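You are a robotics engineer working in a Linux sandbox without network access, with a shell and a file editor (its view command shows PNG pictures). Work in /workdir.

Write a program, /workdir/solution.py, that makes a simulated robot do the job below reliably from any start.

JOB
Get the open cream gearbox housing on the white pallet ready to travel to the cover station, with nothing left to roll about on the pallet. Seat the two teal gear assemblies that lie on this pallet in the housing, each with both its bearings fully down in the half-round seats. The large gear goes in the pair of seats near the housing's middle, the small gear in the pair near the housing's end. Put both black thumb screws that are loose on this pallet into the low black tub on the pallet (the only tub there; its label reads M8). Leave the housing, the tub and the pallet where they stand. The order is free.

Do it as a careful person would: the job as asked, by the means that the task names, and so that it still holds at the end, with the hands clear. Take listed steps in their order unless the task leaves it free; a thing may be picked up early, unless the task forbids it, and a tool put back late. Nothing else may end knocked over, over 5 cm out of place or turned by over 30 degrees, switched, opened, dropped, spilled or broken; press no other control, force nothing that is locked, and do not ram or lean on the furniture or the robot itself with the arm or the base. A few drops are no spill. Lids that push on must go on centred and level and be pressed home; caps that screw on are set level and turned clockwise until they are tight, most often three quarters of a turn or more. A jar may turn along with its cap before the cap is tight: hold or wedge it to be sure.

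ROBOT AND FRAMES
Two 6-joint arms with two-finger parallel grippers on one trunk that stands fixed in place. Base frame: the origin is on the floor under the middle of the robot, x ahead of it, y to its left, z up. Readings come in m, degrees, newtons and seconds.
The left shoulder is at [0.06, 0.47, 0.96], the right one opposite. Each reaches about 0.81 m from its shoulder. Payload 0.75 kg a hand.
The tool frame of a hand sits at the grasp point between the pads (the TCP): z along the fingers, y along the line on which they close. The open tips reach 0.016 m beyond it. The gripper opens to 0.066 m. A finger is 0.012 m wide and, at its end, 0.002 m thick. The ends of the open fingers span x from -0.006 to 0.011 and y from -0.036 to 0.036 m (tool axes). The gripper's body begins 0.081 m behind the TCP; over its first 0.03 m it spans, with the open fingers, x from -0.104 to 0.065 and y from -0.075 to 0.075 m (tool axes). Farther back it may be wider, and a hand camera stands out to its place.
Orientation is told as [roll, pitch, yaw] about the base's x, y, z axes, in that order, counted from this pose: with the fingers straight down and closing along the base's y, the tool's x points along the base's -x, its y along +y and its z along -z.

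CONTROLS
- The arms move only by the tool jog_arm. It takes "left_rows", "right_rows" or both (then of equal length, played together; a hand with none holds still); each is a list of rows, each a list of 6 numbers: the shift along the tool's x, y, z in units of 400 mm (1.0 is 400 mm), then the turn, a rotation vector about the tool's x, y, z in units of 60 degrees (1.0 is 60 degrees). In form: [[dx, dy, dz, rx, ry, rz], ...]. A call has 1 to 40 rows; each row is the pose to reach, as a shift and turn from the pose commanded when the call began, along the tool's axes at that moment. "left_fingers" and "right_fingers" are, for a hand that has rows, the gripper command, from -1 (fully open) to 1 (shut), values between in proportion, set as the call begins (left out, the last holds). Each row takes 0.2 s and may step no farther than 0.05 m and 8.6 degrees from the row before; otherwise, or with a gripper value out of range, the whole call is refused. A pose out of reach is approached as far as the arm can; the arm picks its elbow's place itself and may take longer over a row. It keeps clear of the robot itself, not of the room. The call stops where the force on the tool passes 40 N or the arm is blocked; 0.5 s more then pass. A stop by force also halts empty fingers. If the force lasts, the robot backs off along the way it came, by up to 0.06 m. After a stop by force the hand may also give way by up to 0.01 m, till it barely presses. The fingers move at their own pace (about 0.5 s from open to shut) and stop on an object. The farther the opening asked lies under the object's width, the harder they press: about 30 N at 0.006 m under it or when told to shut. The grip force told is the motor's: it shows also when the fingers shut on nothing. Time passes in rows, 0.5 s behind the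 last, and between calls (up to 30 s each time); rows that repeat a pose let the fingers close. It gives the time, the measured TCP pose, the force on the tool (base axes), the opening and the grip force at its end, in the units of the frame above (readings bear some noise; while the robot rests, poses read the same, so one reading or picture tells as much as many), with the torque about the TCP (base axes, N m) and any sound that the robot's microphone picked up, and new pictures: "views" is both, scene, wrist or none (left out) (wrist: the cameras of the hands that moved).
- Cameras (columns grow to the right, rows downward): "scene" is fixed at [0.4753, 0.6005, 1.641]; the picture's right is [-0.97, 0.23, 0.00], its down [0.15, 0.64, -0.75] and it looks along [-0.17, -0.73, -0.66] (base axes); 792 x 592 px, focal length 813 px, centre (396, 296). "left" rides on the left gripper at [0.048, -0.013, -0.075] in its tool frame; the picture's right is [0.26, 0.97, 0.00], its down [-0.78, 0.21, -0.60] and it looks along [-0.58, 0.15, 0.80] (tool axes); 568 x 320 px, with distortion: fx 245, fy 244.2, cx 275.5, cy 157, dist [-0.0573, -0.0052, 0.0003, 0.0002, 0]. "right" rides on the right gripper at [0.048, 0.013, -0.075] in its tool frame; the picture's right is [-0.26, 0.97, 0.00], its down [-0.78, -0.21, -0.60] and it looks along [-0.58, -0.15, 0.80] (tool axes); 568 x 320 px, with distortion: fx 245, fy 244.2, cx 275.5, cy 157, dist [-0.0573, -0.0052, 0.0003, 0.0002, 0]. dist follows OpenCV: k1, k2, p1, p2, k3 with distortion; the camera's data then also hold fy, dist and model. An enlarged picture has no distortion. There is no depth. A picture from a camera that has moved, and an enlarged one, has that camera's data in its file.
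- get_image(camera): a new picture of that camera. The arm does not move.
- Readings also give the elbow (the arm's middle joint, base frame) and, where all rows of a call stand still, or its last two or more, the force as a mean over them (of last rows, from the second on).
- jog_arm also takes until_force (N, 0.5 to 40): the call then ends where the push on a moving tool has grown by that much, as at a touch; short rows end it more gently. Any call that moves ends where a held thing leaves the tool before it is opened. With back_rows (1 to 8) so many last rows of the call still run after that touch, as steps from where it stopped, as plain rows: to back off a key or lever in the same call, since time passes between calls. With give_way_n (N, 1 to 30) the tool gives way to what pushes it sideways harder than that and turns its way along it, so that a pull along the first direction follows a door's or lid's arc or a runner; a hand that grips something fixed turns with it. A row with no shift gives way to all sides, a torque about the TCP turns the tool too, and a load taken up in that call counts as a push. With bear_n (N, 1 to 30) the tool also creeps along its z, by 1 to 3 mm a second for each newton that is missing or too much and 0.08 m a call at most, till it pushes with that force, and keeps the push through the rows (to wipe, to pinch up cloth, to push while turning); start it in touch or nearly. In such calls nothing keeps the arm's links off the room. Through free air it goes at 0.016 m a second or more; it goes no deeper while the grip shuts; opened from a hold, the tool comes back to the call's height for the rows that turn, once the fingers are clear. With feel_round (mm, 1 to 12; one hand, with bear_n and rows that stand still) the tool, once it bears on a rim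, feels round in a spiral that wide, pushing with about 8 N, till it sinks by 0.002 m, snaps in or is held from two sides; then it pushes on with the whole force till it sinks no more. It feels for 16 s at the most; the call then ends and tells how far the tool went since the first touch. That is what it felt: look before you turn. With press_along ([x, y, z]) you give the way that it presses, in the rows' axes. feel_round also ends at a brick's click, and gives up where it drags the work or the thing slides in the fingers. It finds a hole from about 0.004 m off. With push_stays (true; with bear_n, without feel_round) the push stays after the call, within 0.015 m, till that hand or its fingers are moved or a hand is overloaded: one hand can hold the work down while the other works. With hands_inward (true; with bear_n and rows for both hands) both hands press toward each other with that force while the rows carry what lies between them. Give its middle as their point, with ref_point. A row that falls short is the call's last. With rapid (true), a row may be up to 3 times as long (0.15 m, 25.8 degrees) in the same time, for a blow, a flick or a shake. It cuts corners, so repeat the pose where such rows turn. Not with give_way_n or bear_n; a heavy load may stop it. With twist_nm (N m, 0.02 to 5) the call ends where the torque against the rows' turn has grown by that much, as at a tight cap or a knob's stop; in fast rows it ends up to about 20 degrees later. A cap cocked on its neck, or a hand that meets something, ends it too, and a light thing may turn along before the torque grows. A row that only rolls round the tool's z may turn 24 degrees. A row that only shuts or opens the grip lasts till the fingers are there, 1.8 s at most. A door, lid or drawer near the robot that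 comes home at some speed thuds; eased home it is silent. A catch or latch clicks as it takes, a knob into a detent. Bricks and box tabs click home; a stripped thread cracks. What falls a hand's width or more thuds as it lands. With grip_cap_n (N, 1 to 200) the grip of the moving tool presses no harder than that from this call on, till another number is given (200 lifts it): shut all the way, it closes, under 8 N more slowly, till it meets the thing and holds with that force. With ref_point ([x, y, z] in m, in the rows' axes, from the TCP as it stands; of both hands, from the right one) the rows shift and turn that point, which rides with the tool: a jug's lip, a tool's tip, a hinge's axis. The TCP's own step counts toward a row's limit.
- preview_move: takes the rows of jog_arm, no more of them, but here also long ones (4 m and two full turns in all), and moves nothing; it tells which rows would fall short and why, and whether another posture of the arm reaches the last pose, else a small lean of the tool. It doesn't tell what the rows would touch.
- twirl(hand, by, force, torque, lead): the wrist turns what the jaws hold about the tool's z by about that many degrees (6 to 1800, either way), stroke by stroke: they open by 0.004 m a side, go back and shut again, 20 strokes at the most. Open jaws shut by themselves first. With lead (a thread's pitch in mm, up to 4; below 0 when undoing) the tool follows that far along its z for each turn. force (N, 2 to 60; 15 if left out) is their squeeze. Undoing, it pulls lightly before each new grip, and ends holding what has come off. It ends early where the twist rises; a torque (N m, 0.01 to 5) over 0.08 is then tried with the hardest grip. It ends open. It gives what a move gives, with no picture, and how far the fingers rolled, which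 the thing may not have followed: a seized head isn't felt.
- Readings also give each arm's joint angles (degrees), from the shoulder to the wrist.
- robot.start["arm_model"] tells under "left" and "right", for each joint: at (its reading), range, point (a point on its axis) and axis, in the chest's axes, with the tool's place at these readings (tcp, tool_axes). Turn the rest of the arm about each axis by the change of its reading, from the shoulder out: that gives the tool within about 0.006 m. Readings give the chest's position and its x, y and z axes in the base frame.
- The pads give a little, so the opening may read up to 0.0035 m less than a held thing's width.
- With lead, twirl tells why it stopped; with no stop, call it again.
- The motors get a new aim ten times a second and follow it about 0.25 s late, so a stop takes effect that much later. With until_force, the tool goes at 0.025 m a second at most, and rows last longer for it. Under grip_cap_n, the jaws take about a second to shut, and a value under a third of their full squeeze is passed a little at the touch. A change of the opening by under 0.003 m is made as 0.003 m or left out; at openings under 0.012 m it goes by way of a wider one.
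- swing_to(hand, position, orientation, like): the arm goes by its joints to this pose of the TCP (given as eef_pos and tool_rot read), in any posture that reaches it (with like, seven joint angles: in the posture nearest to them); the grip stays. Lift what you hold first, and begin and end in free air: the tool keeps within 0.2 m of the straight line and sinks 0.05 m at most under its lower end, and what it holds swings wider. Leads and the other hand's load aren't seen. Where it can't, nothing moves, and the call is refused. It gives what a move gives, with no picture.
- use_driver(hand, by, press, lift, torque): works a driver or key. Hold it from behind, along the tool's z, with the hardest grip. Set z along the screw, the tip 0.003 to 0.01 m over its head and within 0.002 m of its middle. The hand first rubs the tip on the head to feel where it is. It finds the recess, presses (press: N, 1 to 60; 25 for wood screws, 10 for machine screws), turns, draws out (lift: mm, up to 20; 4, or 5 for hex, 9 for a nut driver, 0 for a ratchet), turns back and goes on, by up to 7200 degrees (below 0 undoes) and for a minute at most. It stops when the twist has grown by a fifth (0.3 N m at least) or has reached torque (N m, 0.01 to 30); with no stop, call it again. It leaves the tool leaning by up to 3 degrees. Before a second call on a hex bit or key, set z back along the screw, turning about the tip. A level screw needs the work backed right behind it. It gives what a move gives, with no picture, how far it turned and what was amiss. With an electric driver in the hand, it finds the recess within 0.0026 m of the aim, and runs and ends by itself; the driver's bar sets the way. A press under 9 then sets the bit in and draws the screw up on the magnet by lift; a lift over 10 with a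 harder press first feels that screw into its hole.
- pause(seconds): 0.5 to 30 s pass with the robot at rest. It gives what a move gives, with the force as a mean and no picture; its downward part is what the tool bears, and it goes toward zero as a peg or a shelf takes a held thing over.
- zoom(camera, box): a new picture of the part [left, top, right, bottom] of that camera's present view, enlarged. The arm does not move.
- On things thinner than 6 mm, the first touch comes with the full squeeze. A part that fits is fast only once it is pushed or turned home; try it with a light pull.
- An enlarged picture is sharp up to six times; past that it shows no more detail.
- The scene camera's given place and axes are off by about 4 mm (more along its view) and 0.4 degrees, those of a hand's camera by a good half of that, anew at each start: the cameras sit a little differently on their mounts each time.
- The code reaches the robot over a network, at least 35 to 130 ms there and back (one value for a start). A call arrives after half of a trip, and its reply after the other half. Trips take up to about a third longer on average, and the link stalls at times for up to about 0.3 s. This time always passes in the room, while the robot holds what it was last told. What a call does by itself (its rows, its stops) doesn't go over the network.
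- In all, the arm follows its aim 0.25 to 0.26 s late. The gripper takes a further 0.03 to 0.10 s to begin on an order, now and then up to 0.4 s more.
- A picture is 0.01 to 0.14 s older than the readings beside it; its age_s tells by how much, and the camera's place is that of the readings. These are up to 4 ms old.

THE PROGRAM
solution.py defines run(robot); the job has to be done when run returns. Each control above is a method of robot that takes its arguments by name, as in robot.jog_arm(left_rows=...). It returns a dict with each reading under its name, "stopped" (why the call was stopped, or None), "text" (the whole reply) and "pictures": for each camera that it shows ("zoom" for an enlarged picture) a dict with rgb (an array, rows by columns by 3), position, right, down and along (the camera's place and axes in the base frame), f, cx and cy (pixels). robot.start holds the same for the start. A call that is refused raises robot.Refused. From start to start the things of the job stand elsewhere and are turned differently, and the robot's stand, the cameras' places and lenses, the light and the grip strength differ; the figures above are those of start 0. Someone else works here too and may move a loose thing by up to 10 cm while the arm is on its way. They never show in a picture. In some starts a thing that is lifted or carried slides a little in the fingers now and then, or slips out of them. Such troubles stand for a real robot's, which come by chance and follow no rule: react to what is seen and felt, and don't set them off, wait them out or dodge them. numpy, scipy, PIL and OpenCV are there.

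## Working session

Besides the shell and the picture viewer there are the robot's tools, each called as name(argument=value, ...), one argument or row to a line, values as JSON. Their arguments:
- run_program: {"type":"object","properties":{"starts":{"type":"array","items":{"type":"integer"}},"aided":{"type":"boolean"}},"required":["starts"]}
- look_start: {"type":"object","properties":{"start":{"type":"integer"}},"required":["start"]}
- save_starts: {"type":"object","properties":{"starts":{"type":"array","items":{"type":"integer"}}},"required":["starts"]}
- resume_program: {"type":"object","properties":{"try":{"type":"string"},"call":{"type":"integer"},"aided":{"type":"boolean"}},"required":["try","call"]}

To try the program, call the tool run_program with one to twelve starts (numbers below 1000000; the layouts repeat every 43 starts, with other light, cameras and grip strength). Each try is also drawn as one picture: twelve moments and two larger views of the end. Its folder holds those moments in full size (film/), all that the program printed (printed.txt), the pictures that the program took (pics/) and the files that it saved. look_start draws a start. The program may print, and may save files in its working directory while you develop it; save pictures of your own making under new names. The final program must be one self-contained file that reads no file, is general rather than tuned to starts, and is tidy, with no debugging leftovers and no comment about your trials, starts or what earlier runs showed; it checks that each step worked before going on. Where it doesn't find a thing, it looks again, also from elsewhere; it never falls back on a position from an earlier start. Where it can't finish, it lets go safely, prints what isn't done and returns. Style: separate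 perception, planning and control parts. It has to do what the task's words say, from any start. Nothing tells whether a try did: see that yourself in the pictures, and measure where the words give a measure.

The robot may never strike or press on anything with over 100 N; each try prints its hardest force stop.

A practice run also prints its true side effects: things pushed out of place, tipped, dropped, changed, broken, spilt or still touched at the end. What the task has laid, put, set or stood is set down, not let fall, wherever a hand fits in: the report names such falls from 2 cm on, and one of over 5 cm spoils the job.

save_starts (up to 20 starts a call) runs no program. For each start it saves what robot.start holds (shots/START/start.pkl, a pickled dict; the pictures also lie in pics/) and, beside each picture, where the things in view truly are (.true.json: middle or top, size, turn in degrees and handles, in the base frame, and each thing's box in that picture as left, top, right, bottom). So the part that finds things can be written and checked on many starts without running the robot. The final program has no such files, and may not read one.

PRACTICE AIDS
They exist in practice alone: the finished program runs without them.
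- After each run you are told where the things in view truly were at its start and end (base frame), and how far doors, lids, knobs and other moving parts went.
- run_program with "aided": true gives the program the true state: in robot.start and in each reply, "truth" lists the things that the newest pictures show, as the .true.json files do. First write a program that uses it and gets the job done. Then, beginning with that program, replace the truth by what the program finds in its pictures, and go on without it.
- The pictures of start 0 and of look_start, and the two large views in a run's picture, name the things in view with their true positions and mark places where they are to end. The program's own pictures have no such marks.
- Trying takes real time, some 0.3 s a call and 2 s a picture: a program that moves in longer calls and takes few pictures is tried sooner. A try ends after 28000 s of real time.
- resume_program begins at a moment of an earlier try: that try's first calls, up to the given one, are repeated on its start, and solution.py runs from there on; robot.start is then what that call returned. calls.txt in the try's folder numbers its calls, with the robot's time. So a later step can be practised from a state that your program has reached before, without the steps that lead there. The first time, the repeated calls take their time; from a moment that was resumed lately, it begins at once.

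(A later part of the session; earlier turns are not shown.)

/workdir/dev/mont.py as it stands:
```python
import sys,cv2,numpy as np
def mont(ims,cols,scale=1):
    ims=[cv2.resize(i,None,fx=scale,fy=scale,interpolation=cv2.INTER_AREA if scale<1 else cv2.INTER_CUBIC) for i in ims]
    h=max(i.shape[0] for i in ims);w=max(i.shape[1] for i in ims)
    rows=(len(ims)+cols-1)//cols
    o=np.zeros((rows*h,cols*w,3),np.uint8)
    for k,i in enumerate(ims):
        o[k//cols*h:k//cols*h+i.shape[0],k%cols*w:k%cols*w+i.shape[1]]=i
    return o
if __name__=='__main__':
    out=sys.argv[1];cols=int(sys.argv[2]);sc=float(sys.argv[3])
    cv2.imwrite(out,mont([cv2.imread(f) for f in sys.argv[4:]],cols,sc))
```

run_program(
  starts=[5,8,11,16,18,19,26,27],
)

```text
start 5: the program ran to its end; ended at 363 s after 167 calls; force stops 0; side effects: none; picture: runs/024_start5/film.png
truly, at the start (base frame, m): small gear assembly middle [0.423, 0.127, 0.944], turned 180.0 degrees; near housing's input seat top [0.395, -0.093, 0.974], turned 180.0 degrees; large gear assembly middle [0.573, 0.102, 0.966], turned 180.0 degrees; near housing's output seat top [0.395, -0.027, 0.974], turned 180.0 degrees; thumb screw middle [0.346, 0.111, 0.937], turned 106.0 degrees; parts tub middle [0.554, -0.107, 0.946], turned 57.0 degrees; thumb screw middle [0.291, -0.117, 0.937], turned -108.0 degrees; gearbox housing middle [0.395, -0.041, 0.959], turned 180.0 degrees; track roller middle [0.31, -0.165, 0.88], turned to 0.0 degrees (shut 0.0, open 360.0); input shaft middle [0.427, 0.127, 0.944], turned to -0.0 degrees (shut 0.0, open 360.0); track roller middle [0.31, -0.21, 0.88], turned to 0.0 degrees (shut 0.0, open 360.0); track roller middle [0.31, 0.154, 0.88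], turned to 0.0 degrees (shut 0.0, open 360.0); track roller middle [0.31, 0.199, 0.88], turned to 0.0 degrees (shut 0.0, open 360.0); track roller middle [0.31, -0.256, 0.88], turned to 0.0 degrees (shut 0.0, open 360.0); track roller middle [0.31, 0.245, 0.88], turned to 0.0 degrees (shut 0.0, open 360.0); workpiece pallet middle [0.473, -0.008, 0.907], turned 180.0 degrees
truly, at the end (base frame, m): small gear assembly middle [0.395, -0.087, 0.998], turned -179.0 degrees; large gear assembly middle [0.394, -0.021, 0.998], turned -179.0 degrees; thumb screw middle [0.551, -0.1, 0.941], turned 174.0 degrees; parts tub middle [0.554, -0.104, 0.946], turned 57.0 degrees; thumb screw middle [0.532, -0.124, 0.931], turned -73.0 degrees; gearbox cover middle [0.414, -0.719, 1.029], turned 180.0 degrees; track roller middle [0.31, -0.574, 0.88], turned to -0.0 degrees (shut 0.0, open 360.0); track roller middle [0.31, -0.529, 0.88], turned to 0.0 degrees (shut 0.0, open 360.0); track roller middle [0.31, -0.483, 0.88], turned to 0.0 degrees (shut 0.0, open 360.0); gearbox housing middle [0.414, -0.719, 0.959], turned 180.0 degrees; track roller middle [0.31, -0.438, 0.88], turned to 0.0 degrees (shut 0.0, open 360.0); track roller middle [0.31, -0.392, 0.88], turned to 0.0 degrees (shut 0.0, open 360.0); track roller middle [0.31, -0.347, 0.88], turned to 0.0 degrees (shut 0.0, open 360.0); workpiece pallet middle [0.473, -0.728, 0.907], turned 180.0 degrees; track roller middle [0.31, -0.301, 0.88], turned to 0.0 degrees (shut 0.0, open 360.0); track roller middle [0.31, -0.256, 0.88], turned to 0.0 degrees (shut 0.0, open 360.0)
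truly, parts that move: track roller turns from 0 (shut) to 360 (open) degrees: 0 at the start, 0 to 0 on the way, 0 at the end; input shaft turns from 0 (shut) to 360 (open) degrees: -0 at the start, -0 to 60.4 on the way, 60.4 at the end; track roller turns from 0 (shut) to 360 (open) degrees: 0 at the start, 0 to 0 on the way, 0 at the end; track roller turns from 0 (shut) to 360 (open) degrees: 0 at the start, -1.3 to 11.7 on the way, 11.7 at the end; track roller turns from 0 (shut) to 360 (open) degrees: 0 at the start, 0 to 0 on the way, 0 at the end; track roller turns from 0 (shut) to 360 (open) degrees: 0 at the start, 0 to 0 on the way, 0 at the end; track roller turns from 0 (shut) to 360 (open) degrees: 0 at the start, 0 to 0 on the way, 0 at the end; track roller turns from 0 (shut) to 360 (open) degrees: 0 at the start, 0 to 0 on the way, 0 at the end
Setback: the thumb screw is not where it was.
Both gears are seated, and both screws are in the tub.

start 8: the program ran to its end; ended at 365 s after 180 calls; force stops 0; side effects: none; picture: runs/024_start8/film.png
truly, at the start (base frame, m): small gear assembly middle [0.423, 0.127, 0.944], turned 180.0 degrees; near housing's input seat top [0.395, -0.093, 0.974], turned 180.0 degrees; large gear assembly middle [0.573, 0.102, 0.966], turned 180.0 degrees; near housing's output seat top [0.395, -0.027, 0.974], turned 180.0 degrees; thumb screw middle [0.315, 0.095, 0.937], turned 60.0 degrees; parts tub middle [0.575, -0.102, 0.946], turned -19.0 degrees; thumb screw middle [0.297, -0.099, 0.937], turned 138.0 degrees; gearbox housing middle [0.395, -0.041, 0.959], turned 180.0 degrees; input shaft middle [0.427, 0.127, 0.944], turned to -0.0 degrees (shut 0.0, open 360.0);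 track roller middle [0.31, 0.154, 0.88], turned to 0.0 degrees (shut 0.0, open 360.0); track roller middle [0.31, -0.165, 0.88], turned to 0.0 degrees (shut 0.0, open 360.0); track roller middle [0.31, 0.199, 0.88], turned to 0.0 degrees (shut 0.0, open 360.0); track roller middle [0.31, -0.21, 0.88], turned to 0.0 degrees (shut 0.0, open 360.0); track roller middle [0.31, 0.245, 0.88], turned to 0.0 degrees (shut 0.0, open 360.0); track roller middle [0.31, -0.256, 0.88], turned to 0.0 degrees (shut 0.0, open 360.0); workpiece pallet middle [0.473, -0.008, 0.907], turned 180.0 degrees
truly, at the end (base frame, m): small gear assembly middle [0.397, -0.097, 0.998], turned 180.0 degrees; near housing's input seat top [0.395, -0.097, 0.974], turned 180.0 degrees; large gear assembly middle [0.396, -0.031, 0.998], turned 180.0 degrees; thumb screw middle [0.58, -0.072, 0.943], turned -98.0 degrees; parts tub middle [0.575, -0.106, 0.946], turned -19.0 degrees; thumb screw middle [0.563, -0.093, 0.931], turned 173.0 degrees; gearbox cover middle [0.414, -0.719, 1.029], turned 180.0 degrees; track roller middle [0.31, -0.574, 0.88], turned to -0.0 degrees (shut 0.0, open 360.0); track roller middle [0.31, -0.529, 0.88], turned to 0.0 degrees (shut 0.0, open 360.0); track roller middle [0.31, -0.483, 0.88], turned to 0.0 degrees (shut 0.0, open 360.0); gearbox housing middle [0.414, -0.719, 0.959], turned 180.0 degrees; track roller middle [0.31, -0.438, 0.88], turned to 0.0 degrees (shut 0.0, open 360.0); track roller middle [0.31, -0.392, 0.88], turned to 0.0 degrees (shut 0.0, open 360.0); track roller middle [0.31, -0.347, 0.88], turned to 0.0 degrees (shut 0.0, open 360.0); workpiece pallet middle [0.473, -0.728, 0.907], turned 180.0 degrees; track roller middle [0.31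, -0.301, 0.88], turned to 0.0 degrees (shut 0.0, open 360.0)
truly, parts that move: input shaft turns from 0 (shut) to 360 (open) degrees: -0 at the start, -0 to 49 on the way, 49 at the end; track roller turns from 0 (shut) to 360 (open) degrees: 0 at the start, -16.4 to 0 on the way, -16.4 at the end; track roller turns from 0 (shut) to 360 (open) degrees: 0 at the start, 0 to 0 on the way, 0 at the end; track roller turns from 0 (shut) to 360 (open) degrees: 0 at the start, 0 to 0 on the way, 0 at the end; track roller turns from 0 (shut) to 360 (open) degrees: 0 at the start, 0 to 0 on the way, 0 at the end; track roller turns from 0 (shut) to 360 (open) degrees: 0 at the start, 0 to 0 on the way, 0 at the end; track roller turns from 0 (shut) to 360 (open) degrees: 0 at the start, 0 to 0 on the way, 0 at the end; track roller turns from 0 (shut) to 360 (open) degrees: 0 at the start, 0 to 0 on the way, 0 at the end
Setback: the thumb screw is not where it was.
Both gears are seated, and both screws are in the tub.

start 11: the program ran to its end; ended at 379 s after 182 calls; force stops 0; side effects: none; picture: runs/024_start11/film.png
truly, at the start (base frame, m): small gear assembly middle [0.423, 0.127, 0.944], turned 180.0 degrees; near housing's input seat top [0.426, -0.004, 0.974], turned 9.0 degrees; large gear assembly middle [0.573, 0.102, 0.966], turned 180.0 degrees; near housing's output seat top [0.436, -0.069, 0.974], turned 9.0 degrees; thumb screw middle [0.318, 0.017, 0.937], turned -7.0 degrees; parts tub middle [0.589, -0.087, 0.946], turned 93.0 degrees; thumb screw middle [0.291, -0.072, 0.937], turned -79.0 degrees; input shaft middle [0.427, 0.127, 0.944], turned to -0.0 degrees (shut 0.0, open 360.0); gearbox housing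 middle [0.434, -0.056, 0.959], turned 9.0 degrees; track roller middle [0.31, -0.165, 0.88], turned to 0.0 degrees (shut 0.0, open 360.0); track roller middle [0.31, 0.154, 0.88], turned to 0.0 degrees (shut 0.0, open 360.0); track roller middle [0.31, -0.21, 0.88], turned to 0.0 degrees (shut 0.0, open 360.0); track roller middle [0.31, 0.199, 0.88], turned to 0.0 degrees (shut 0.0, open 360.0); track roller middle [0.31, -0.256, 0.88], turned to 0.0 degrees (shut 0.0, open 360.0); track roller middle [0.31, 0.245, 0.88], turned to 0.0 degrees (shut 0.0, open 360.0); track roller middle [0.31, -0.301, 0.88], turned to 0.0 degrees (shut 0.0, open 360.0)
truly, at the end (base frame, m): small gear assembly middle [0.424, -0.004, 0.998], turned -170.0 degrees; near housing's input seat top [0.425, -0.004, 0.974], turned 10.0 degrees; large gear assembly middle [0.436, -0.07, 0.998], turned -170.0 degrees; thumb screw middle [0.597, -0.071, 0.931], turned 105.0 degrees; parts tub middle [0.589, -0.089, 0.946], turned 93.0 degrees; thumb screw middle [0.585, -0.107, 0.941], turned -58.0 degrees; gearbox cover middle [0.414, -0.719, 1.029], turned 180.0 degrees; track roller middle [0.31, -0.574, 0.88], turned to -0.0 degrees (shut 0.0, open 360.0); track roller middle [0.31, -0.529, 0.88], turned to 0.0 degrees (shut 0.0, open 360.0); track roller middle [0.31, -0.483, 0.88], turned to 0.0 degrees (shut 0.0, open 360.0); gearbox housing middle [0.414, -0.719, 0.959], turned 180.0 degrees; track roller middle [0.31, -0.438, 0.88], turned to 0.0 degrees (shut 0.0, open 360.0); track roller middle [0.31, -0.392, 0.88], turned to 0.0 degrees (shut 0.0, open 360.0); track roller middle [0.31, -0.347, 0.88], turned to 0.0 degrees (shut 0.0, open 360.0); workpiece pallet middle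 [0.473, -0.728, 0.907], turned 180.0 degrees; track roller middle [0.31, -0.301, 0.88], turned to 0.0 degrees (shut 0.0, open 360.0)
truly, parts that move: input shaft turns from 0 (shut) to 360 (open) degrees: -0 at the start, -2.5 to 10.8 on the way, 5.3 at the end; track roller turns from 0 (shut) to 360 (open) degrees: 0 at the start, 0 to 0 on the way, 0 at the end; track roller turns from 0 (shut) to 360 (open) degrees: 0 at the start, -10.3 to 6 on the way, -6.1 at the end; track roller turns from 0 (shut) to 360 (open) degrees: 0 at the start, 0 to 0 on the way, 0 at the end; track roller turns from 0 (shut) to 360 (open) degrees: 0 at the start, 0 to 0 on the way, 0 at the end; track roller turns from 0 (shut) to 360 (open) degrees: 0 at the start, 0 to 0 on the way, 0 at the end; track roller turns from 0 (shut) to 360 (open) degrees: 0 at the start, 0 to 0 on the way, 0 at the end; track roller turns from 0 (shut) to 360 (open) degrees: 0 at the start, 0 to 0 on the way, 0 at the end
Setback: the thumb screw is not where it was.
Both gears are seated, and both screws are in the tub.

start 16: the program ran to its end; ended at 316 s after 157 calls; force stops 0; side effects: none; picture: runs/024_start16/film.png
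truly, at the start (base frame, m): small gear assembly middle [0.423, 0.128, 0.944], turned 180.0 degrees; near housing's input seat top [0.395, -0.093, 0.974], turned 180.0 degrees; large gear assembly middle [0.573, 0.103, 0.966], turned 180.0 degrees; near housing's output seat top [0.395, -0.027, 0.974], turned 180.0 degrees; thumb screw middle [0.322, 0.127, 0.937], turned -15.0 degrees; parts tub middle [0.562, -0.025, 0.946], turned -82.0 degrees; thumb screw middle [0.293, -0.122, 0.937], turned -111.0 degrees; gearbox housing middle [0.395, -0.04, 0.959], turned 180.0 degrees; input shaft middle [0.427, 0.128, 0.944], turned to -0.0 degrees (shut 0.0, open 360.0); track roller middle [0.31, -0.164, 0.88], turned to 0.0 degrees (shut 0.0, open 360.0); track roller middle [0.31, 0.154, 0.88], turned to 0.0 degrees (shut 0.0, open 360.0); track roller middle [0.31, -0.21, 0.88], turned to 0.0 degrees (shut 0.0, open 360.0); track roller middle [0.31, 0.2, 0.88], turned to 0.0 degrees (shut 0.0, open 360.0); track roller middle [0.31, -0.255, 0.88], turned to 0.0 degrees (shut 0.0, open 360.0); track roller middle [0.31, 0.245, 0.88], turned to 0.0 degrees (shut 0.0, open 360.0); track roller middle [0.31, -0.301, 0.88], turned to 0.0 degrees (shut 0.0, open 360.0)
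truly, at the end (base frame, m): small gear assembly middle [0.396, -0.096, 0.998], turned -180.0 degrees; large gear assembly middle [0.394, -0.03, 0.998], turned -180.0 degrees; thumb screw middle [0.578, -0.024, 0.941], turned 12.0 degrees; parts tub middle [0.562, -0.028, 0.946], turned -82.0 degrees; thumb screw middle [0.561, -0.049, 0.941], turned -10.0 degrees; gearbox cover middle [0.414, -0.718, 1.029], turned -180.0 degrees; track roller middle [0.31, -0.574, 0.88], turned to -0.0 degrees (shut 0.0, open 360.0); track roller middle [0.31, -0.528, 0.88], turned to 0.0 degrees (shut 0.0, open 360.0); track roller middle [0.31, -0.483, 0.88], turned to 0.0 degrees (shut 0.0, open 360.0); gearbox housing middle [0.414, -0.718, 0.959], turned 180.0 degrees; track roller middle [0.31, -0.437, 0.88], turned to 0.0 degrees (shut 0.0, open 360.0); track roller middle [0.31, -0.392, 0.88], turned to 0.0 degrees (shut 0.0, open 360.0); track roller middle [0.31, -0.346, 0.88], turned to 0.0 degrees (shut 0.0, open 360.0); workpiece pallet middle [0.473, -0.728, 0.907], turned 180.0 degrees; track roller middle [0.31, -0.301, 0.88], turned to 0.0 degrees (shut 0.0, open 360.0); track roller middle [0.31, -0.255, 0.88], turned to 0.0 degrees (shut 0.0, open 360.0)
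truly, parts that move: input shaft turns from 0 (shut) to 360 (open) degrees: -0 at the start, -0 to 59.9 on the way, 59.9 at the end; track roller turns from 0 (shut) to 360 (open) degrees: 0 at the start, 0 to 0 on the way, 0 at the end; track roller turns from 0 (shut) to 360 (open) degrees: 0 at the start, -10.4 to 0 on the way, -10.3 at the end; track roller turns from 0 (shut) to 360 (open) degrees: 0 at the start, 0 to 0 on the way, 0 at the end; track roller turns from 0 (shut) to 360 (open) degrees: 0 at the start, 0 to 0 on the way, 0 at the end; track roller turns from 0 (shut) to 360 (open) degrees: 0 at the start, 0 to 0 on the way, 0 at the end; track roller turns from 0 (shut) to 360 (open) degrees: 0 at the start, 0 to 0 on the way, 0 at the end; track roller turns from 0 (shut) to 360 (open) degrees: 0 at the start, 0 to 0 on the way, 0 at the end
Both gears are seated, and both screws are in the tub.

start 18: the program ran to its end; ended at 401 s after 185 calls; force stops 0; side effects: none; picture: runs/024_start18/film.png
truly, at the start (base frame, m): small gear assembly middle [0.423, 0.228, 0.944], turned 180.0 degrees; near housing's input seat top [0.395, 0.007, 0.974], turned 180.0 degrees; large gear assembly middle [0.573, 0.203, 0.966], turned 180.0 degrees; near housing's output seat top [0.395, 0.073, 0.974], turned 180.0 degrees; thumb screw middle [0.334, 0.214, 0.937], turned 54.0 degrees; parts tub middle [0.58, 0.088, 0.946], turned -157.0 degrees; thumb screw middle [0.298, -0.054, 0.937], turned -54.0 degrees; gearbox cover middle [0.414, -0.618, 1.029], turned -180.0 degrees; input shaft middle [0.427, 0.228, 0.944], turned to -0.0 degrees (shut 0.0, open 360.0); gearbox housing middle [0.395, 0.06, 0.959], turned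 180.0 degrees; gearbox housing middle [0.414, -0.618, 0.959], turned 180.0 degrees; track roller middle [0.31, -0.474, 0.88], turned to -0.0 degrees (shut 0.0, open 360.0); track roller middle [0.31, -0.428, 0.88], turned to 0.0 degrees (shut 0.0, open 360.0); track roller middle [0.31, 0.254, 0.88], turned to 0.0 degrees (shut 0.0, open 360.0); track roller middle [0.31, -0.383, 0.88], turned to 0.0 degrees (shut 0.0, open 360.0); track roller middle [0.31, 0.3, 0.88], turned to 0.0 degrees (shut 0.0, open 360.0)
truly, at the end (base frame, m): small gear assembly middle [0.392, 0.006, 0.998], turned 180.0 degrees; near housing's input seat top [0.393, 0.006, 0.974], turned 180.0 degrees; large gear assembly middle [0.394, 0.072, 0.998], turned 180.0 degrees; near housing's output seat top [0.393, 0.072, 0.974], turned 180.0 degrees; thumb screw middle [0.555, 0.108, 0.941], turned 48.0 degrees; parts tub middle [0.58, 0.087, 0.946], turned -157.0 degrees; thumb screw middle [0.59, 0.07, 0.941], turned 122.0 degrees; gearbox cover middle [0.414, -0.618, 1.029], turned -180.0 degrees; gearbox housing middle [0.414, -0.618, 0.959], turned 180.0 degrees; track roller middle [0.31, -0.474, 0.88], turned to -0.0 degrees (shut 0.0, open 360.0); track roller middle [0.31, -0.428, 0.88], turned to 0.0 degrees (shut 0.0, open 360.0); workpiece pallet middle [0.473, -0.628, 0.907], turned 180.0 degrees; track roller middle [0.31, -0.383, 0.88], turned to 0.0 degrees (shut 0.0, open 360.0); track roller middle [0.31, -0.838, 0.88], turned to 0.0 degrees (shut 0.0, open 360.0); track roller middle [0.31, 0.345, 0.88], turned to 0.0 degrees (shut 0.0, open 360.0); track roller middle [0.31, -0.337, 0.88], turned to 0.0 degrees (shut 0.0, open 360.0)
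truly, parts that move: input shaft turns from 0 (shut) to 360 (open) degrees: -0 at the start, -2.7 to 51.3 on the way, 51.3 at the end; track roller turns from 0 (shut) to 360 (open) degrees: -0 at the start, -0 to -0 on the way, -0 at the end; track roller turns from 0 (shut) to 360 (open) degrees: 0 at the start, 0 to 0 on the way, 0 at the end; track roller turns from 0 (shut) to 360 (open) degrees: 0 at the start, -4.7 to 0 on the way, -4.5 at the end; track roller turns from 0 (shut) to 360 (open) degrees: 0 at the start, 0 to 0 on the way, 0 at the end; track roller turns from 0 (shut) to 360 (open) degrees: 0 at the start, 0 to 0 on the way, 0 at the end; track roller turns from 0 (shut) to 360 (open) degrees: 0 at the start, 0 to 0 on the way, 0 at the end; track roller turns from 0 (shut) to 360 (open) degrees: 0 at the start, 0 to 0 on the way, 0 at the end
Setback: the thumb screw is not where it was.
Both gears are seated, and both screws are in the tub.

start 19: the program ran to its end; ended at 318 s after 159 calls; force stops 0; side effects: none; picture: runs/024_start19/film.png
truly, at the start (base frame, m): small gear assembly middle [0.423, 0.127, 0.944], turned 180.0 degrees; near housing's input seat top [0.395, -0.093, 0.974], turned 180.0 degrees; large gear assembly middle [0.573, 0.102, 0.966], turned 180.0 degrees; near housing's output seat top [0.395, -0.027, 0.974], turned 180.0 degrees; thumb screw middle [0.321, 0.152, 0.937], turned -152.0 degrees; parts tub middle [0.575, -0.127, 0.946], turned -100.0 degrees; thumb screw middle [0.386, -0.172, 0.937], turned -131.0 degrees; gearbox housing middle [0.395, -0.041, 0.959], turned 180.0 degrees; input shaft middle [0.427, 0.127, 0.944], turned to -0.0 degrees (shut 0.0, open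 360.0); track roller middle [0.31, 0.154, 0.88], turned to 0.0 degrees (shut 0.0, open 360.0); track roller middle [0.31, -0.165, 0.88], turned to 0.0 degrees (shut 0.0, open 360.0); track roller middle [0.31, 0.199, 0.88], turned to 0.0 degrees (shut 0.0, open 360.0); track roller middle [0.31, -0.21, 0.88], turned to 0.0 degrees (shut 0.0, open 360.0); track roller middle [0.31, -0.256, 0.88], turned to 0.0 degrees (shut 0.0, open 360.0); track roller middle [0.31, 0.245, 0.88], turned to 0.0 degrees (shut 0.0, open 360.0); workpiece pallet middle [0.473, -0.008, 0.907], turned 180.0 degrees
truly, at the end (base frame, m): small gear assembly middle [0.391, -0.096, 0.998], turned 180.0 degrees; near housing's input seat top [0.391, -0.096, 0.974], turned 180.0 degrees; large gear assembly middle [0.392, -0.03, 0.998], turned 180.0 degrees; thumb screw middle [0.574, -0.132, 0.931], turned -164.0 degrees; parts tub middle [0.575, -0.13, 0.946], turned -100.0 degrees; thumb screw middle [0.603, -0.106, 0.933], turned 135.0 degrees; gearbox cover middle [0.414, -0.719, 1.029], turned 180.0 degrees; track roller middle [0.31, -0.574, 0.88], turned to -0.0 degrees (shut 0.0, open 360.0); track roller middle [0.31, -0.529, 0.88], turned to 0.0 degrees (shut 0.0, open 360.0); track roller middle [0.31, -0.483, 0.88], turned to 0.0 degrees (shut 0.0, open 360.0); gearbox housing middle [0.414, -0.719, 0.959], turned 180.0 degrees; track roller middle [0.31, -0.438, 0.88], turned to 0.0 degrees (shut 0.0, open 360.0); track roller middle [0.31, -0.392, 0.88], turned to 0.0 degrees (shut 0.0, open 360.0); track roller middle [0.31, -0.347, 0.88], turned to 0.0 degrees (shut 0.0, open 360.0); workpiece pallet middle [0.473, -0.728, 0.907], turned 180.0 degrees; track roller middle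 [0.31, -0.301, 0.88], turned to 0.0 degrees (shut 0.0, open 360.0)
truly, parts that move: input shaft turns from 0 (shut) to 360 (open) degrees: -0 at the start, -15.1 to 48.9 on the way, 48.9 at the end; track roller turns from 0 (shut) to 360 (open) degrees: 0 at the start, -9.2 to 1.7 on the way, -9.2 at the end; track roller turns from 0 (shut) to 360 (open) degrees: 0 at the start, 0 to 0 on the way, 0 at the end; track roller turns from 0 (shut) to 360 (open) degrees: 0 at the start, 0 to 0 on the way, 0 at the end; track roller turns from 0 (shut) to 360 (open) degrees: 0 at the start, 0 to 0 on the way, 0 at the end; track roller turns from 0 (shut) to 360 (open) degrees: 0 at the start, 0 to 0 on the way, 0 at the end; track roller turns from 0 (shut) to 360 (open) degrees: 0 at the start, 0 to 0 on the way, 0 at the end; track roller turns from 0 (shut) to 360 (open) degrees: 0 at the start, 0 to 0 on the way, 0 at the end
Both gears are seated, and both screws are in the tub.

start 26: the program ran to its end; ended at 329 s after 165 calls; force stops 0; side effects: none; picture: runs/024_start26/film.png
truly, at the start (base frame, m): small gear assembly middle [0.473, 0.278, 0.944], turned 180.0 degrees; near housing's input seat top [0.445, 0.057, 0.974], turned 180.0 degrees; large gear assembly middle [0.623, 0.253, 0.966], turned 180.0 degrees; near housing's output seat top [0.445, 0.123, 0.974], turned 180.0 degrees; thumb screw middle [0.365, 0.244, 0.937], turned -2.0 degrees; parts tub middle [0.622, 0.113, 0.946], turned 48.0 degrees; thumb screw middle [0.352, 0.043, 0.937], turned 140.0 degrees; gearbox cover middle [0.464, -0.568, 1.029], turned -180.0 degrees; gearbox housing middle [0.464, -0.568, 0.959], turned 180.0 degrees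; input shaft middle [0.477, 0.278, 0.944], turned to -0.0 degrees (shut 0.0, open 360.0); track roller middle [0.36, 0.304, 0.88], turned to 0.0 degrees (shut 0.0, open 360.0); track roller middle [0.36, -0.424, 0.88], turned to -0.0 degrees (shut 0.0, open 360.0); track roller middle [0.36, 0.35, 0.88], turned to 0.0 degrees (shut 0.0, open 360.0); track roller middle [0.36, -0.378, 0.88], turned to 0.0 degrees (shut 0.0, open 360.0); track roller middle [0.36, 0.395, 0.88], turned to 0.0 degrees (shut 0.0, open 360.0); gearbox housing middle [0.445, 0.11, 0.959], turned 180.0 degrees
truly, at the end (base frame, m): small gear assembly middle [0.445, 0.053, 0.998], turned -180.0 degrees; near housing's input seat top [0.446, 0.053, 0.974], turned -180.0 degrees; large gear assembly middle [0.446, 0.119, 0.998], turned -180.0 degrees; thumb screw middle [0.648, 0.081, 0.938], turned -35.0 degrees; parts tub middle [0.622, 0.109, 0.946], turned 48.0 degrees; thumb screw middle [0.642, 0.088, 0.931], turned 49.0 degrees; gearbox cover middle [0.464, -0.568, 1.029], turned -180.0 degrees; gearbox housing middle [0.464, -0.568, 0.959], turned 180.0 degrees; track roller middle [0.36, -0.424, 0.88], turned to -0.0 degrees (shut 0.0, open 360.0); track roller middle [0.36, -0.788, 0.88], turned to 0.0 degrees (shut 0.0, open 360.0); track roller middle [0.36, 0.395, 0.88], turned to 0.0 degrees (shut 0.0, open 360.0); track roller middle [0.36, -0.378, 0.88], turned to 0.0 degrees (shut 0.0, open 360.0); workpiece pallet middle [0.523, -0.578, 0.907], turned 180.0 degrees; track roller middle [0.36, 0.35, 0.88], turned to 0.0 degrees (shut 0.0, open 360.0); track roller middle [0.36, -0.833, 0.88], turned to 0.0 degrees (shut 0.0, open 360.0); track roller middle [0.36, -0.333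, 0.88], turned to 0.0 degrees (shut 0.0, open 360.0)
truly, parts that move: input shaft turns from 0 (shut) to 360 (open) degrees: -0 at the start, -2.6 to 65.9 on the way, 65.9 at the end; track roller turns from 0 (shut) to 360 (open) degrees: 0 at the start, -14.1 to 0 on the way, -14.1 at the end; track roller turns from 0 (shut) to 360 (open) degrees: -0 at the start, -0 to -0 on the way, -0 at the end; track roller turns from 0 (shut) to 360 (open) degrees: 0 at the start, 0 to 0 on the way, 0 at the end; track roller turns from 0 (shut) to 360 (open) degrees: 0 at the start, 0 to 0 on the way, 0 at the end; track roller turns from 0 (shut) to 360 (open) degrees: 0 at the start, 0 to 0 on the way, 0 at the end; track roller turns from 0 (shut) to 360 (open) degrees: 0 at the start, 0 to 0 on the way, 0 at the end; track roller turns from 0 (shut) to 360 (open) degrees: 0 at the start, 0 to 0 on the way, 0 at the end
Both gears are seated, and both screws are in the tub.

start 27: the program ran to its end; ended at 298 s after 151 calls; force stops 0; side effects: none; picture: runs/024_start27/film.png
truly, at the start (base frame, m): small gear assembly middle [0.423, 0.127, 0.944], turned 180.0 degrees; near housing's input seat top [0.395, -0.093, 0.974], turned 180.0 degrees; large gear assembly middle [0.573, 0.102, 0.966], turned 180.0 degrees; near housing's output seat top [0.395, -0.027, 0.974], turned 180.0 degrees; thumb screw middle [0.302, 0.028, 0.937], turned -40.0 degrees; parts tub middle [0.574, -0.114, 0.946], turned 72.0 degrees; thumb screw middle [0.295, -0.141, 0.937], turned 132.0 degrees; gearbox housing middle [0.395, -0.041, 0.959], turned 180.0 degrees; input shaft middle [0.427, 0.127, 0.944], turned to -0.0 degrees (shut 0.0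, open 360.0); track roller middle [0.31, -0.165, 0.88], turned to 0.0 degrees (shut 0.0, open 360.0); track roller middle [0.31, 0.154, 0.88], turned to 0.0 degrees (shut 0.0, open 360.0); track roller middle [0.31, 0.199, 0.88], turned to 0.0 degrees (shut 0.0, open 360.0); track roller middle [0.31, -0.21, 0.88], turned to 0.0 degrees (shut 0.0, open 360.0); track roller middle [0.31, 0.245, 0.88], turned to 0.0 degrees (shut 0.0, open 360.0); track roller middle [0.31, -0.256, 0.88], turned to 0.0 degrees (shut 0.0, open 360.0); track roller middle [0.31, -0.301, 0.88], turned to 0.0 degrees (shut 0.0, open 360.0)
truly, at the end (base frame, m): small gear assembly middle [0.389, -0.095, 0.998], turned -179.0 degrees; near housing's input seat top [0.391, -0.095, 0.974], turned -179.0 degrees; large gear assembly middle [0.39, -0.029, 0.998], turned -179.0 degrees; thumb screw middle [0.592, -0.12, 0.933], turned 94.0 degrees; parts tub middle [0.574, -0.12, 0.946], turned 72.0 degrees; thumb screw middle [0.555, -0.167, 0.941], turned 109.0 degrees; gearbox cover middle [0.414, -0.719, 1.029], turned 180.0 degrees; track roller middle [0.31, -0.574, 0.88], turned to -0.0 degrees (shut 0.0, open 360.0); track roller middle [0.31, -0.529, 0.88], turned to 0.0 degrees (shut 0.0, open 360.0); gearbox housing middle [0.414, -0.719, 0.959], turned 180.0 degrees; track roller middle [0.31, -0.483, 0.88], turned to 0.0 degrees (shut 0.0, open 360.0); track roller middle [0.31, -0.438, 0.88], turned to 0.0 degrees (shut 0.0, open 360.0); track roller middle [0.31, -0.392, 0.88], turned to 0.0 degrees (shut 0.0, open 360.0); workpiece pallet middle [0.473, -0.728, 0.907], turned 180.0 degrees; track roller middle [0.31, -0.347, 0.88], turned to 0.0 degrees (shut 0.0, open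 360.0); track roller middle [0.31, -0.301, 0.88], turned to 0.0 degrees (shut 0.0, open 360.0)
truly, parts that move: input shaft turns from 0 (shut) to 360 (open) degrees: -0 at the start, -10.8 to 29.3 on the way, 29.3 at the end; track roller turns from 0 (shut) to 360 (open) degrees: 0 at the start, 0 to 0 on the way, 0 at the end; track roller turns from 0 (shut) to 360 (open) degrees: 0 at the start, -20.8 to 0 on the way, -20.8 at the end; track roller turns from 0 (shut) to 360 (open) degrees: 0 at the start, 0 to 0 on the way, 0 at the end; track roller turns from 0 (shut) to 360 (open) degrees: 0 at the start, 0 to 0 on the way, 0 at the end; track roller turns from 0 (shut) to 360 (open) degrees: 0 at the start, 0 to 0 on the way, 0 at the end; track roller turns from 0 (shut) to 360 (open) degrees: 0 at the start, 0 to 0 on the way, 0 at the end; track roller turns from 0 (shut) to 360 (open) degrees: 0 at the start, 0 to 0 on the way, 0 at the end
Both gears are seated, and both screws are in the tub.
```

```bash
cd /workdir && for s in 5 8 11 18; do echo "== $s"; grep -v '^  mv\|^  settled\|^  confirm' runs/024_start$s/log.txt | cut -c1-170 | grep -B6 '^!! Setback'; done; grep -h '^find thumb screw fallen True' runs/024_*/log.txt
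```

```text
== 5
== take thumb screw right t32
look 1 t42 housi 0.90/402 [-13.7   5.9  -2.3] | -small 0.57/36 [-0.1 -0.1 -0.3] | thumb 0.81/55 [-0.1  0.5 -0.1]  off [10.6 -3.9  3.6 -1.7 -4.1 -0.1]  0.6s
look 2 t46 housi 0.98/40 [0.  0.4 1. ] | thumb 1.00/54 [ 1.1  4.5 -1.8]  off [ 7.3 -0.6  3.5 -0.8 -4.3  0.5]  0.2s
look 3 t49 housi 0.96/24 [ 0.1  0.4 -0.1] | -thumb 0.13/7 [-1.6 -0.6  0.1]  off [ 6.8 -0.5  3.7 -0.9 -4.1  0.9]  0.2s
find thumb screw  False 0.58/33 0.58/15 0.00/0  0.3s
find thumb screw fallen True 0.97/84 0.76/64 0.62/54 [308.8 -32.6 927.9] 1.0s
!! Setback: the thumb screw is not where it was.
== 8
== take thumb screw right t98
look 10 t117 housi 0.97/350 [-0.7 -0.6  0.8] | -tub 0.79/26 [-0.   0.7 -0.5] | small 0.87/207 [-0.1 -0.6 -0.1]  off [-1.2  1.6 -0.1 -2.1 -1.8  1.4]  0.3s
look 11 t120 housi 0.88/45 [-0.4 -0.1  0.4] | small 0.81/38 [-0.1  0.1  0. ] | thumb 0.98/56 [ 0.5 -0.8 -1.8]  off [-1.5  2.   1.8 -1.7 -2.   1.6]  0.3s
look 12 t123 small 0.81/39 [ 0.  -0.3 -0. ] | -thumb 0.00/0 [0. 0. 0.]  off [-1.9  2.3  1.5 -1.7 -2.   1.7]  0.2s
find thumb screw  False 0.61/40 0.00/0 0.00/0  0.3s
find thumb screw fallen True 0.95/83 0.70/64 0.64/56 [336.4 126.3 924.7] 0.9s
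!! Setback: the thumb screw is not where it was.
== 11
scene 0 t15 housi 0.97/543 [-0.   0.  -0.1] missing []
== take thumb screw right t15
look 1 t42 housi 0.99/306 [-6.   1.   2.6] | small 0.93/184 [-0.8  0.7 -0.5] | thumb 0.95/60 [-0.2  0.6 -0.1] | thumb 0.85/62 [-0.3 -0.1 -0. ]  off [ 2.8 -0.6 -2.1  1.4  
look 2 t46 thumb 0.96/74 [-1.2  2.8 -1.1] | -thumb 0.79/27 [-0.4 -0.7 -0.4]  off [ 0.7 -1.2 -1.2  1.2  0.7 -4.8]  0.2s
find thumb screw  False 0.79/27 0.00/0 0.47/37  0.3s
find thumb screw fallen False 0.63/57 0.57/50 0.48/29  0.8s
!! Setback: the thumb screw is not where it was.
== 18
== take thumb screw left t111
look 11 t131 housi 0.89/341 [-0.3 -0.3 -0.1] | tub 1.00/28 [0.6 0.4 0.5] | small 0.91/77 [0.3 0.6 0.7]  off [-2.  -4.2  1.8 -2.6  1.   1.8]  0.3s
look 12 t135 thumb 0.96/52 [-1.  -1.3 -0.8]  off [-3.1 -2.8  1.7 -2.4  1.3  1.9]  0.1s
look 13 t138 -thumb 0.30/16 [ 0.4  0.4 -0. ]  off [-3.  -2.9  1.7 -2.4  1.3  2. ]  0.1s
find thumb screw  False 0.70/38 0.61/33 0.00/0  0.2s
find thumb screw fallen False 0.96/85 0.71/65 0.56/51  0.6s
!! Setback: the thumb screw is not where it was.
find thumb screw fallen True 0.74/66 0.74/64 0.70/61 [310.5 -34.1 925. ] 2.3s
find thumb screw fallen True 0.97/84 0.76/64 0.62/54 [308.8 -32.6 927.9] 1.0s
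find thumb screw fallen True 0.95/83 0.70/64 0.64/56 [336.4 126.3 924.7] 0.9s
```

```bash
cd /workdir && grep -v '^  mv\|^  settled\|^  confirm' runs/024_start11/log.txt | cut -c1-190 | sed -n '12,36p'; grep -v '^  mv\|^  settled\|^  confirm' runs/024_start18/log.txt | cut -c1-170 | grep -A12 '^!! Setback'; python dev/mont.py /tmp/m.png 3 0.6 runs/024_start11/v01.jpg runs/024_start11/v02.jpg runs/024_start11/v03.jpg runs/024_start18/v12.jpg runs/024_start18/v13.jpg runs/024_start18/v14.jpg
```

```text
find thumb screw fallen False 0.63/57 0.57/50 0.48/29  0.8s
!! Setback: the thumb screw is not where it was.
find thumb screw  True 0.95/71 1.00/18 0.67/20 [290.5 -68.1 948.5] 0.6s
scene 3 t61 housi 0.98/548 [-0.2  0.3 -0.5] | tub 0.97/194 [-0.  -0.4  1.4] | large 0.89/342 [ 0.  -0.3  0.3] | small 0.89/248 [-0.  -0.2  0.1] | thumb 0.95/75 [ 0.  -0.2 -0.1] missing []
== take thumb screw right t61
look 4 t80 housi 0.99/308 [ 0.8 -0.7  1.1] | -large 0.75/24 [-0.1  0.1 -0. ] | small 0.90/168 [ 0.2  0.  -0.2] | -thumb 0.77/27 [-0.1 -0.   0. ] | thumb 0.83/59 [-0.5  0.1 -0. ]  off [-0.   
look 5 t83 thumb 0.95/75 [-0.4  0.8 -1. ] | thumb 1.00/54 [-0.5 -0.7 -0.8]  off [-0.3 -0.4 -0.9  1.2  0.5 -4.8]  0.2s
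look 6 t86 thumb 0.93/77 [0.  0.4 0.6] | thumb 0.83/45 [-0.1 -0.  -0.5]  off [-0.2 -0.9 -1.1  1.2  0.5 -4.9]  0.2s
look 7 t89 thumb 0.89/56 [-0.4 -0.   0.4] | thumb 0.98/53 [-0.4 -0.2  0. ]  off [ 0.  -0.9 -1.3  1.2  0.5 -5. ]  0.2s
look 8 t90 *thumb 0.94/31 [1.6 0.6 0.1] | thumb 0.95/59 [0.2 0.4 0.5]  off [ 0.  -1.1 -1.5  1.2  0.5 -5. ]  0.2s
look 9 t93 *thumb 0.94/31 [-0.   0.  -0.1] | thumb 0.92/76 [-0.1  0.4  0.1]  off [ 0.1 -1.2 -1.5  1.2  0.6 -4.9]  0.2s
== put thumb screw right t93
  rest 4.0 [  28.1  -22.5    0.  -164.1] [599.1 -83.4 966.8] sp37 
look 10 t111 *thumb 0.88/29 [ 0.5  0.2 -0.6] | housi 1.00/51 [-0.  -0.2  0.2] | tub 0.88/128 [ 0.7 -1.7  0.5] | large 0.89/66 [-0.6  0.3 -0.7] | small 1.00/34 [-0.7 -0.5  0. ]  off [-0.3  1.
  rest 4.0 [  28.1  -22.5    0.  -163. ] [599.6 -98.5 967.2] sp44 
look 11 t114 *thumb 0.91/29 [-0.2  0.1 -0.5] | tub 0.91/115 [ 0.5  0.2 -0.9] | -large 0.73/22 [-0.5  0.2  0.4]  off [-0.6  1.3 -2.2  2.3  2.9 -3.9]  0.2s
  rest 3.9 [  28.1  -22.5    0.  -164.1] [599.1 -83.7 961.3] sp39 
find thumb screw  False 0.72/39 1.00/11 0.54/44  0.6s
find thumb screw fallen False 0.78/49 0.70/59 0.79/33  3.1s
scene 12 t134 housi 0.97/546 [-0.1  0.8 -0.4] | tub 0.95/193 [-0.1 -0.1  0.8] | large 0.89/344 [-0.  -0.1  0.2] | small 0.90/252 [0.1 0.  0.1] | thumb 0.94/74 [ 0.1 -0.  -0.1] missing []
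== take thumb screw right t134
look 13 t154 housi 0.96/326 [ 0.  -0.2  0.5] | small 0.92/260 [-0.4 -0.6  0.5]  off [ 0.   0.8 -2.8  1.9  1.4 -4.5]  0.2s
look 14 t158 thumb 1.00/54 [-0.7 -0.5 -1.1]  off [ 0.4 -0.3 -1.7  1.7  1.3 -4.6]  0.1s
look 15 t160 thumb 1.00/54 [-0.2 -0.4 -0.3]  off [ 0.4 -0.5 -1.5  1.6  1.2 -4.7]  0.1s
look 16 t164 thumb 1.00/54 [-0.3  0.   0.2]  off [ 0.4 -0.6 -1.7  1.6  1.2 -4.8]  0.1s
!! Setback: the thumb screw is not where it was.
find thumb screw  False 0.91/10 0.59/29 0.58/15  0.7s
find thumb screw fallen False 0.63/12 0.00/0 0.00/0  3.6s
find thumb screw  False 0.91/10 0.59/29 0.58/15  0.6s
find thumb screw fallen False 0.63/12 0.00/0 0.00/0  3.4s
scene 14 t155 housi 0.96/538 [ 0.2  0.2 -0.2] | tub 0.85/171 [-0.2 -0.2  0.1] | large 0.78/269 [-0.  -0.   0.3] | small 0.82/274 [-0.1 -0.3 -0.1] missing ['thumb screw']
look 15 t174 housi 0.76/295 [-0.5 -0.4  0.2] | tub 0.79/95 [ 0.1  0.7 -0.2] | -small 0.58/48 [0.3 0.4 0.9]  off [ 0.4 -4.  -0.4 -1.8  1.1  1.6]  0.4s
find thumb screw  False 0.75/21 0.67/29 0.56/30  0.7s
find thumb screw fallen True 0.74/66 0.74/64 0.70/61 [310.5 -34.1 925. ] 2.3s
== take thumb screw left t191
look 16 t202 housi 0.91/388 [-0.1  0.6  0.8] | small 0.95/83 [0.4 0.6 0.7]  off [-1.8 -4.9  1.6 -2.3  0.6  2.1]  0.4s
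look 17 t206 thumb 0.97/88 [-1.  -2.2 -1.6]  off [-2.9 -3.2  2.1 -2.   0.9  2.2]  0.1s
look 18 t209 housi 1.00/22 [ 0.8  1.7 -0.9] | thumb 0.98/89 [-0.5 -0.1 -0.3]  off [-3.4 -4.5  3.  -1.7  0.8  2.3]  0.3s
```

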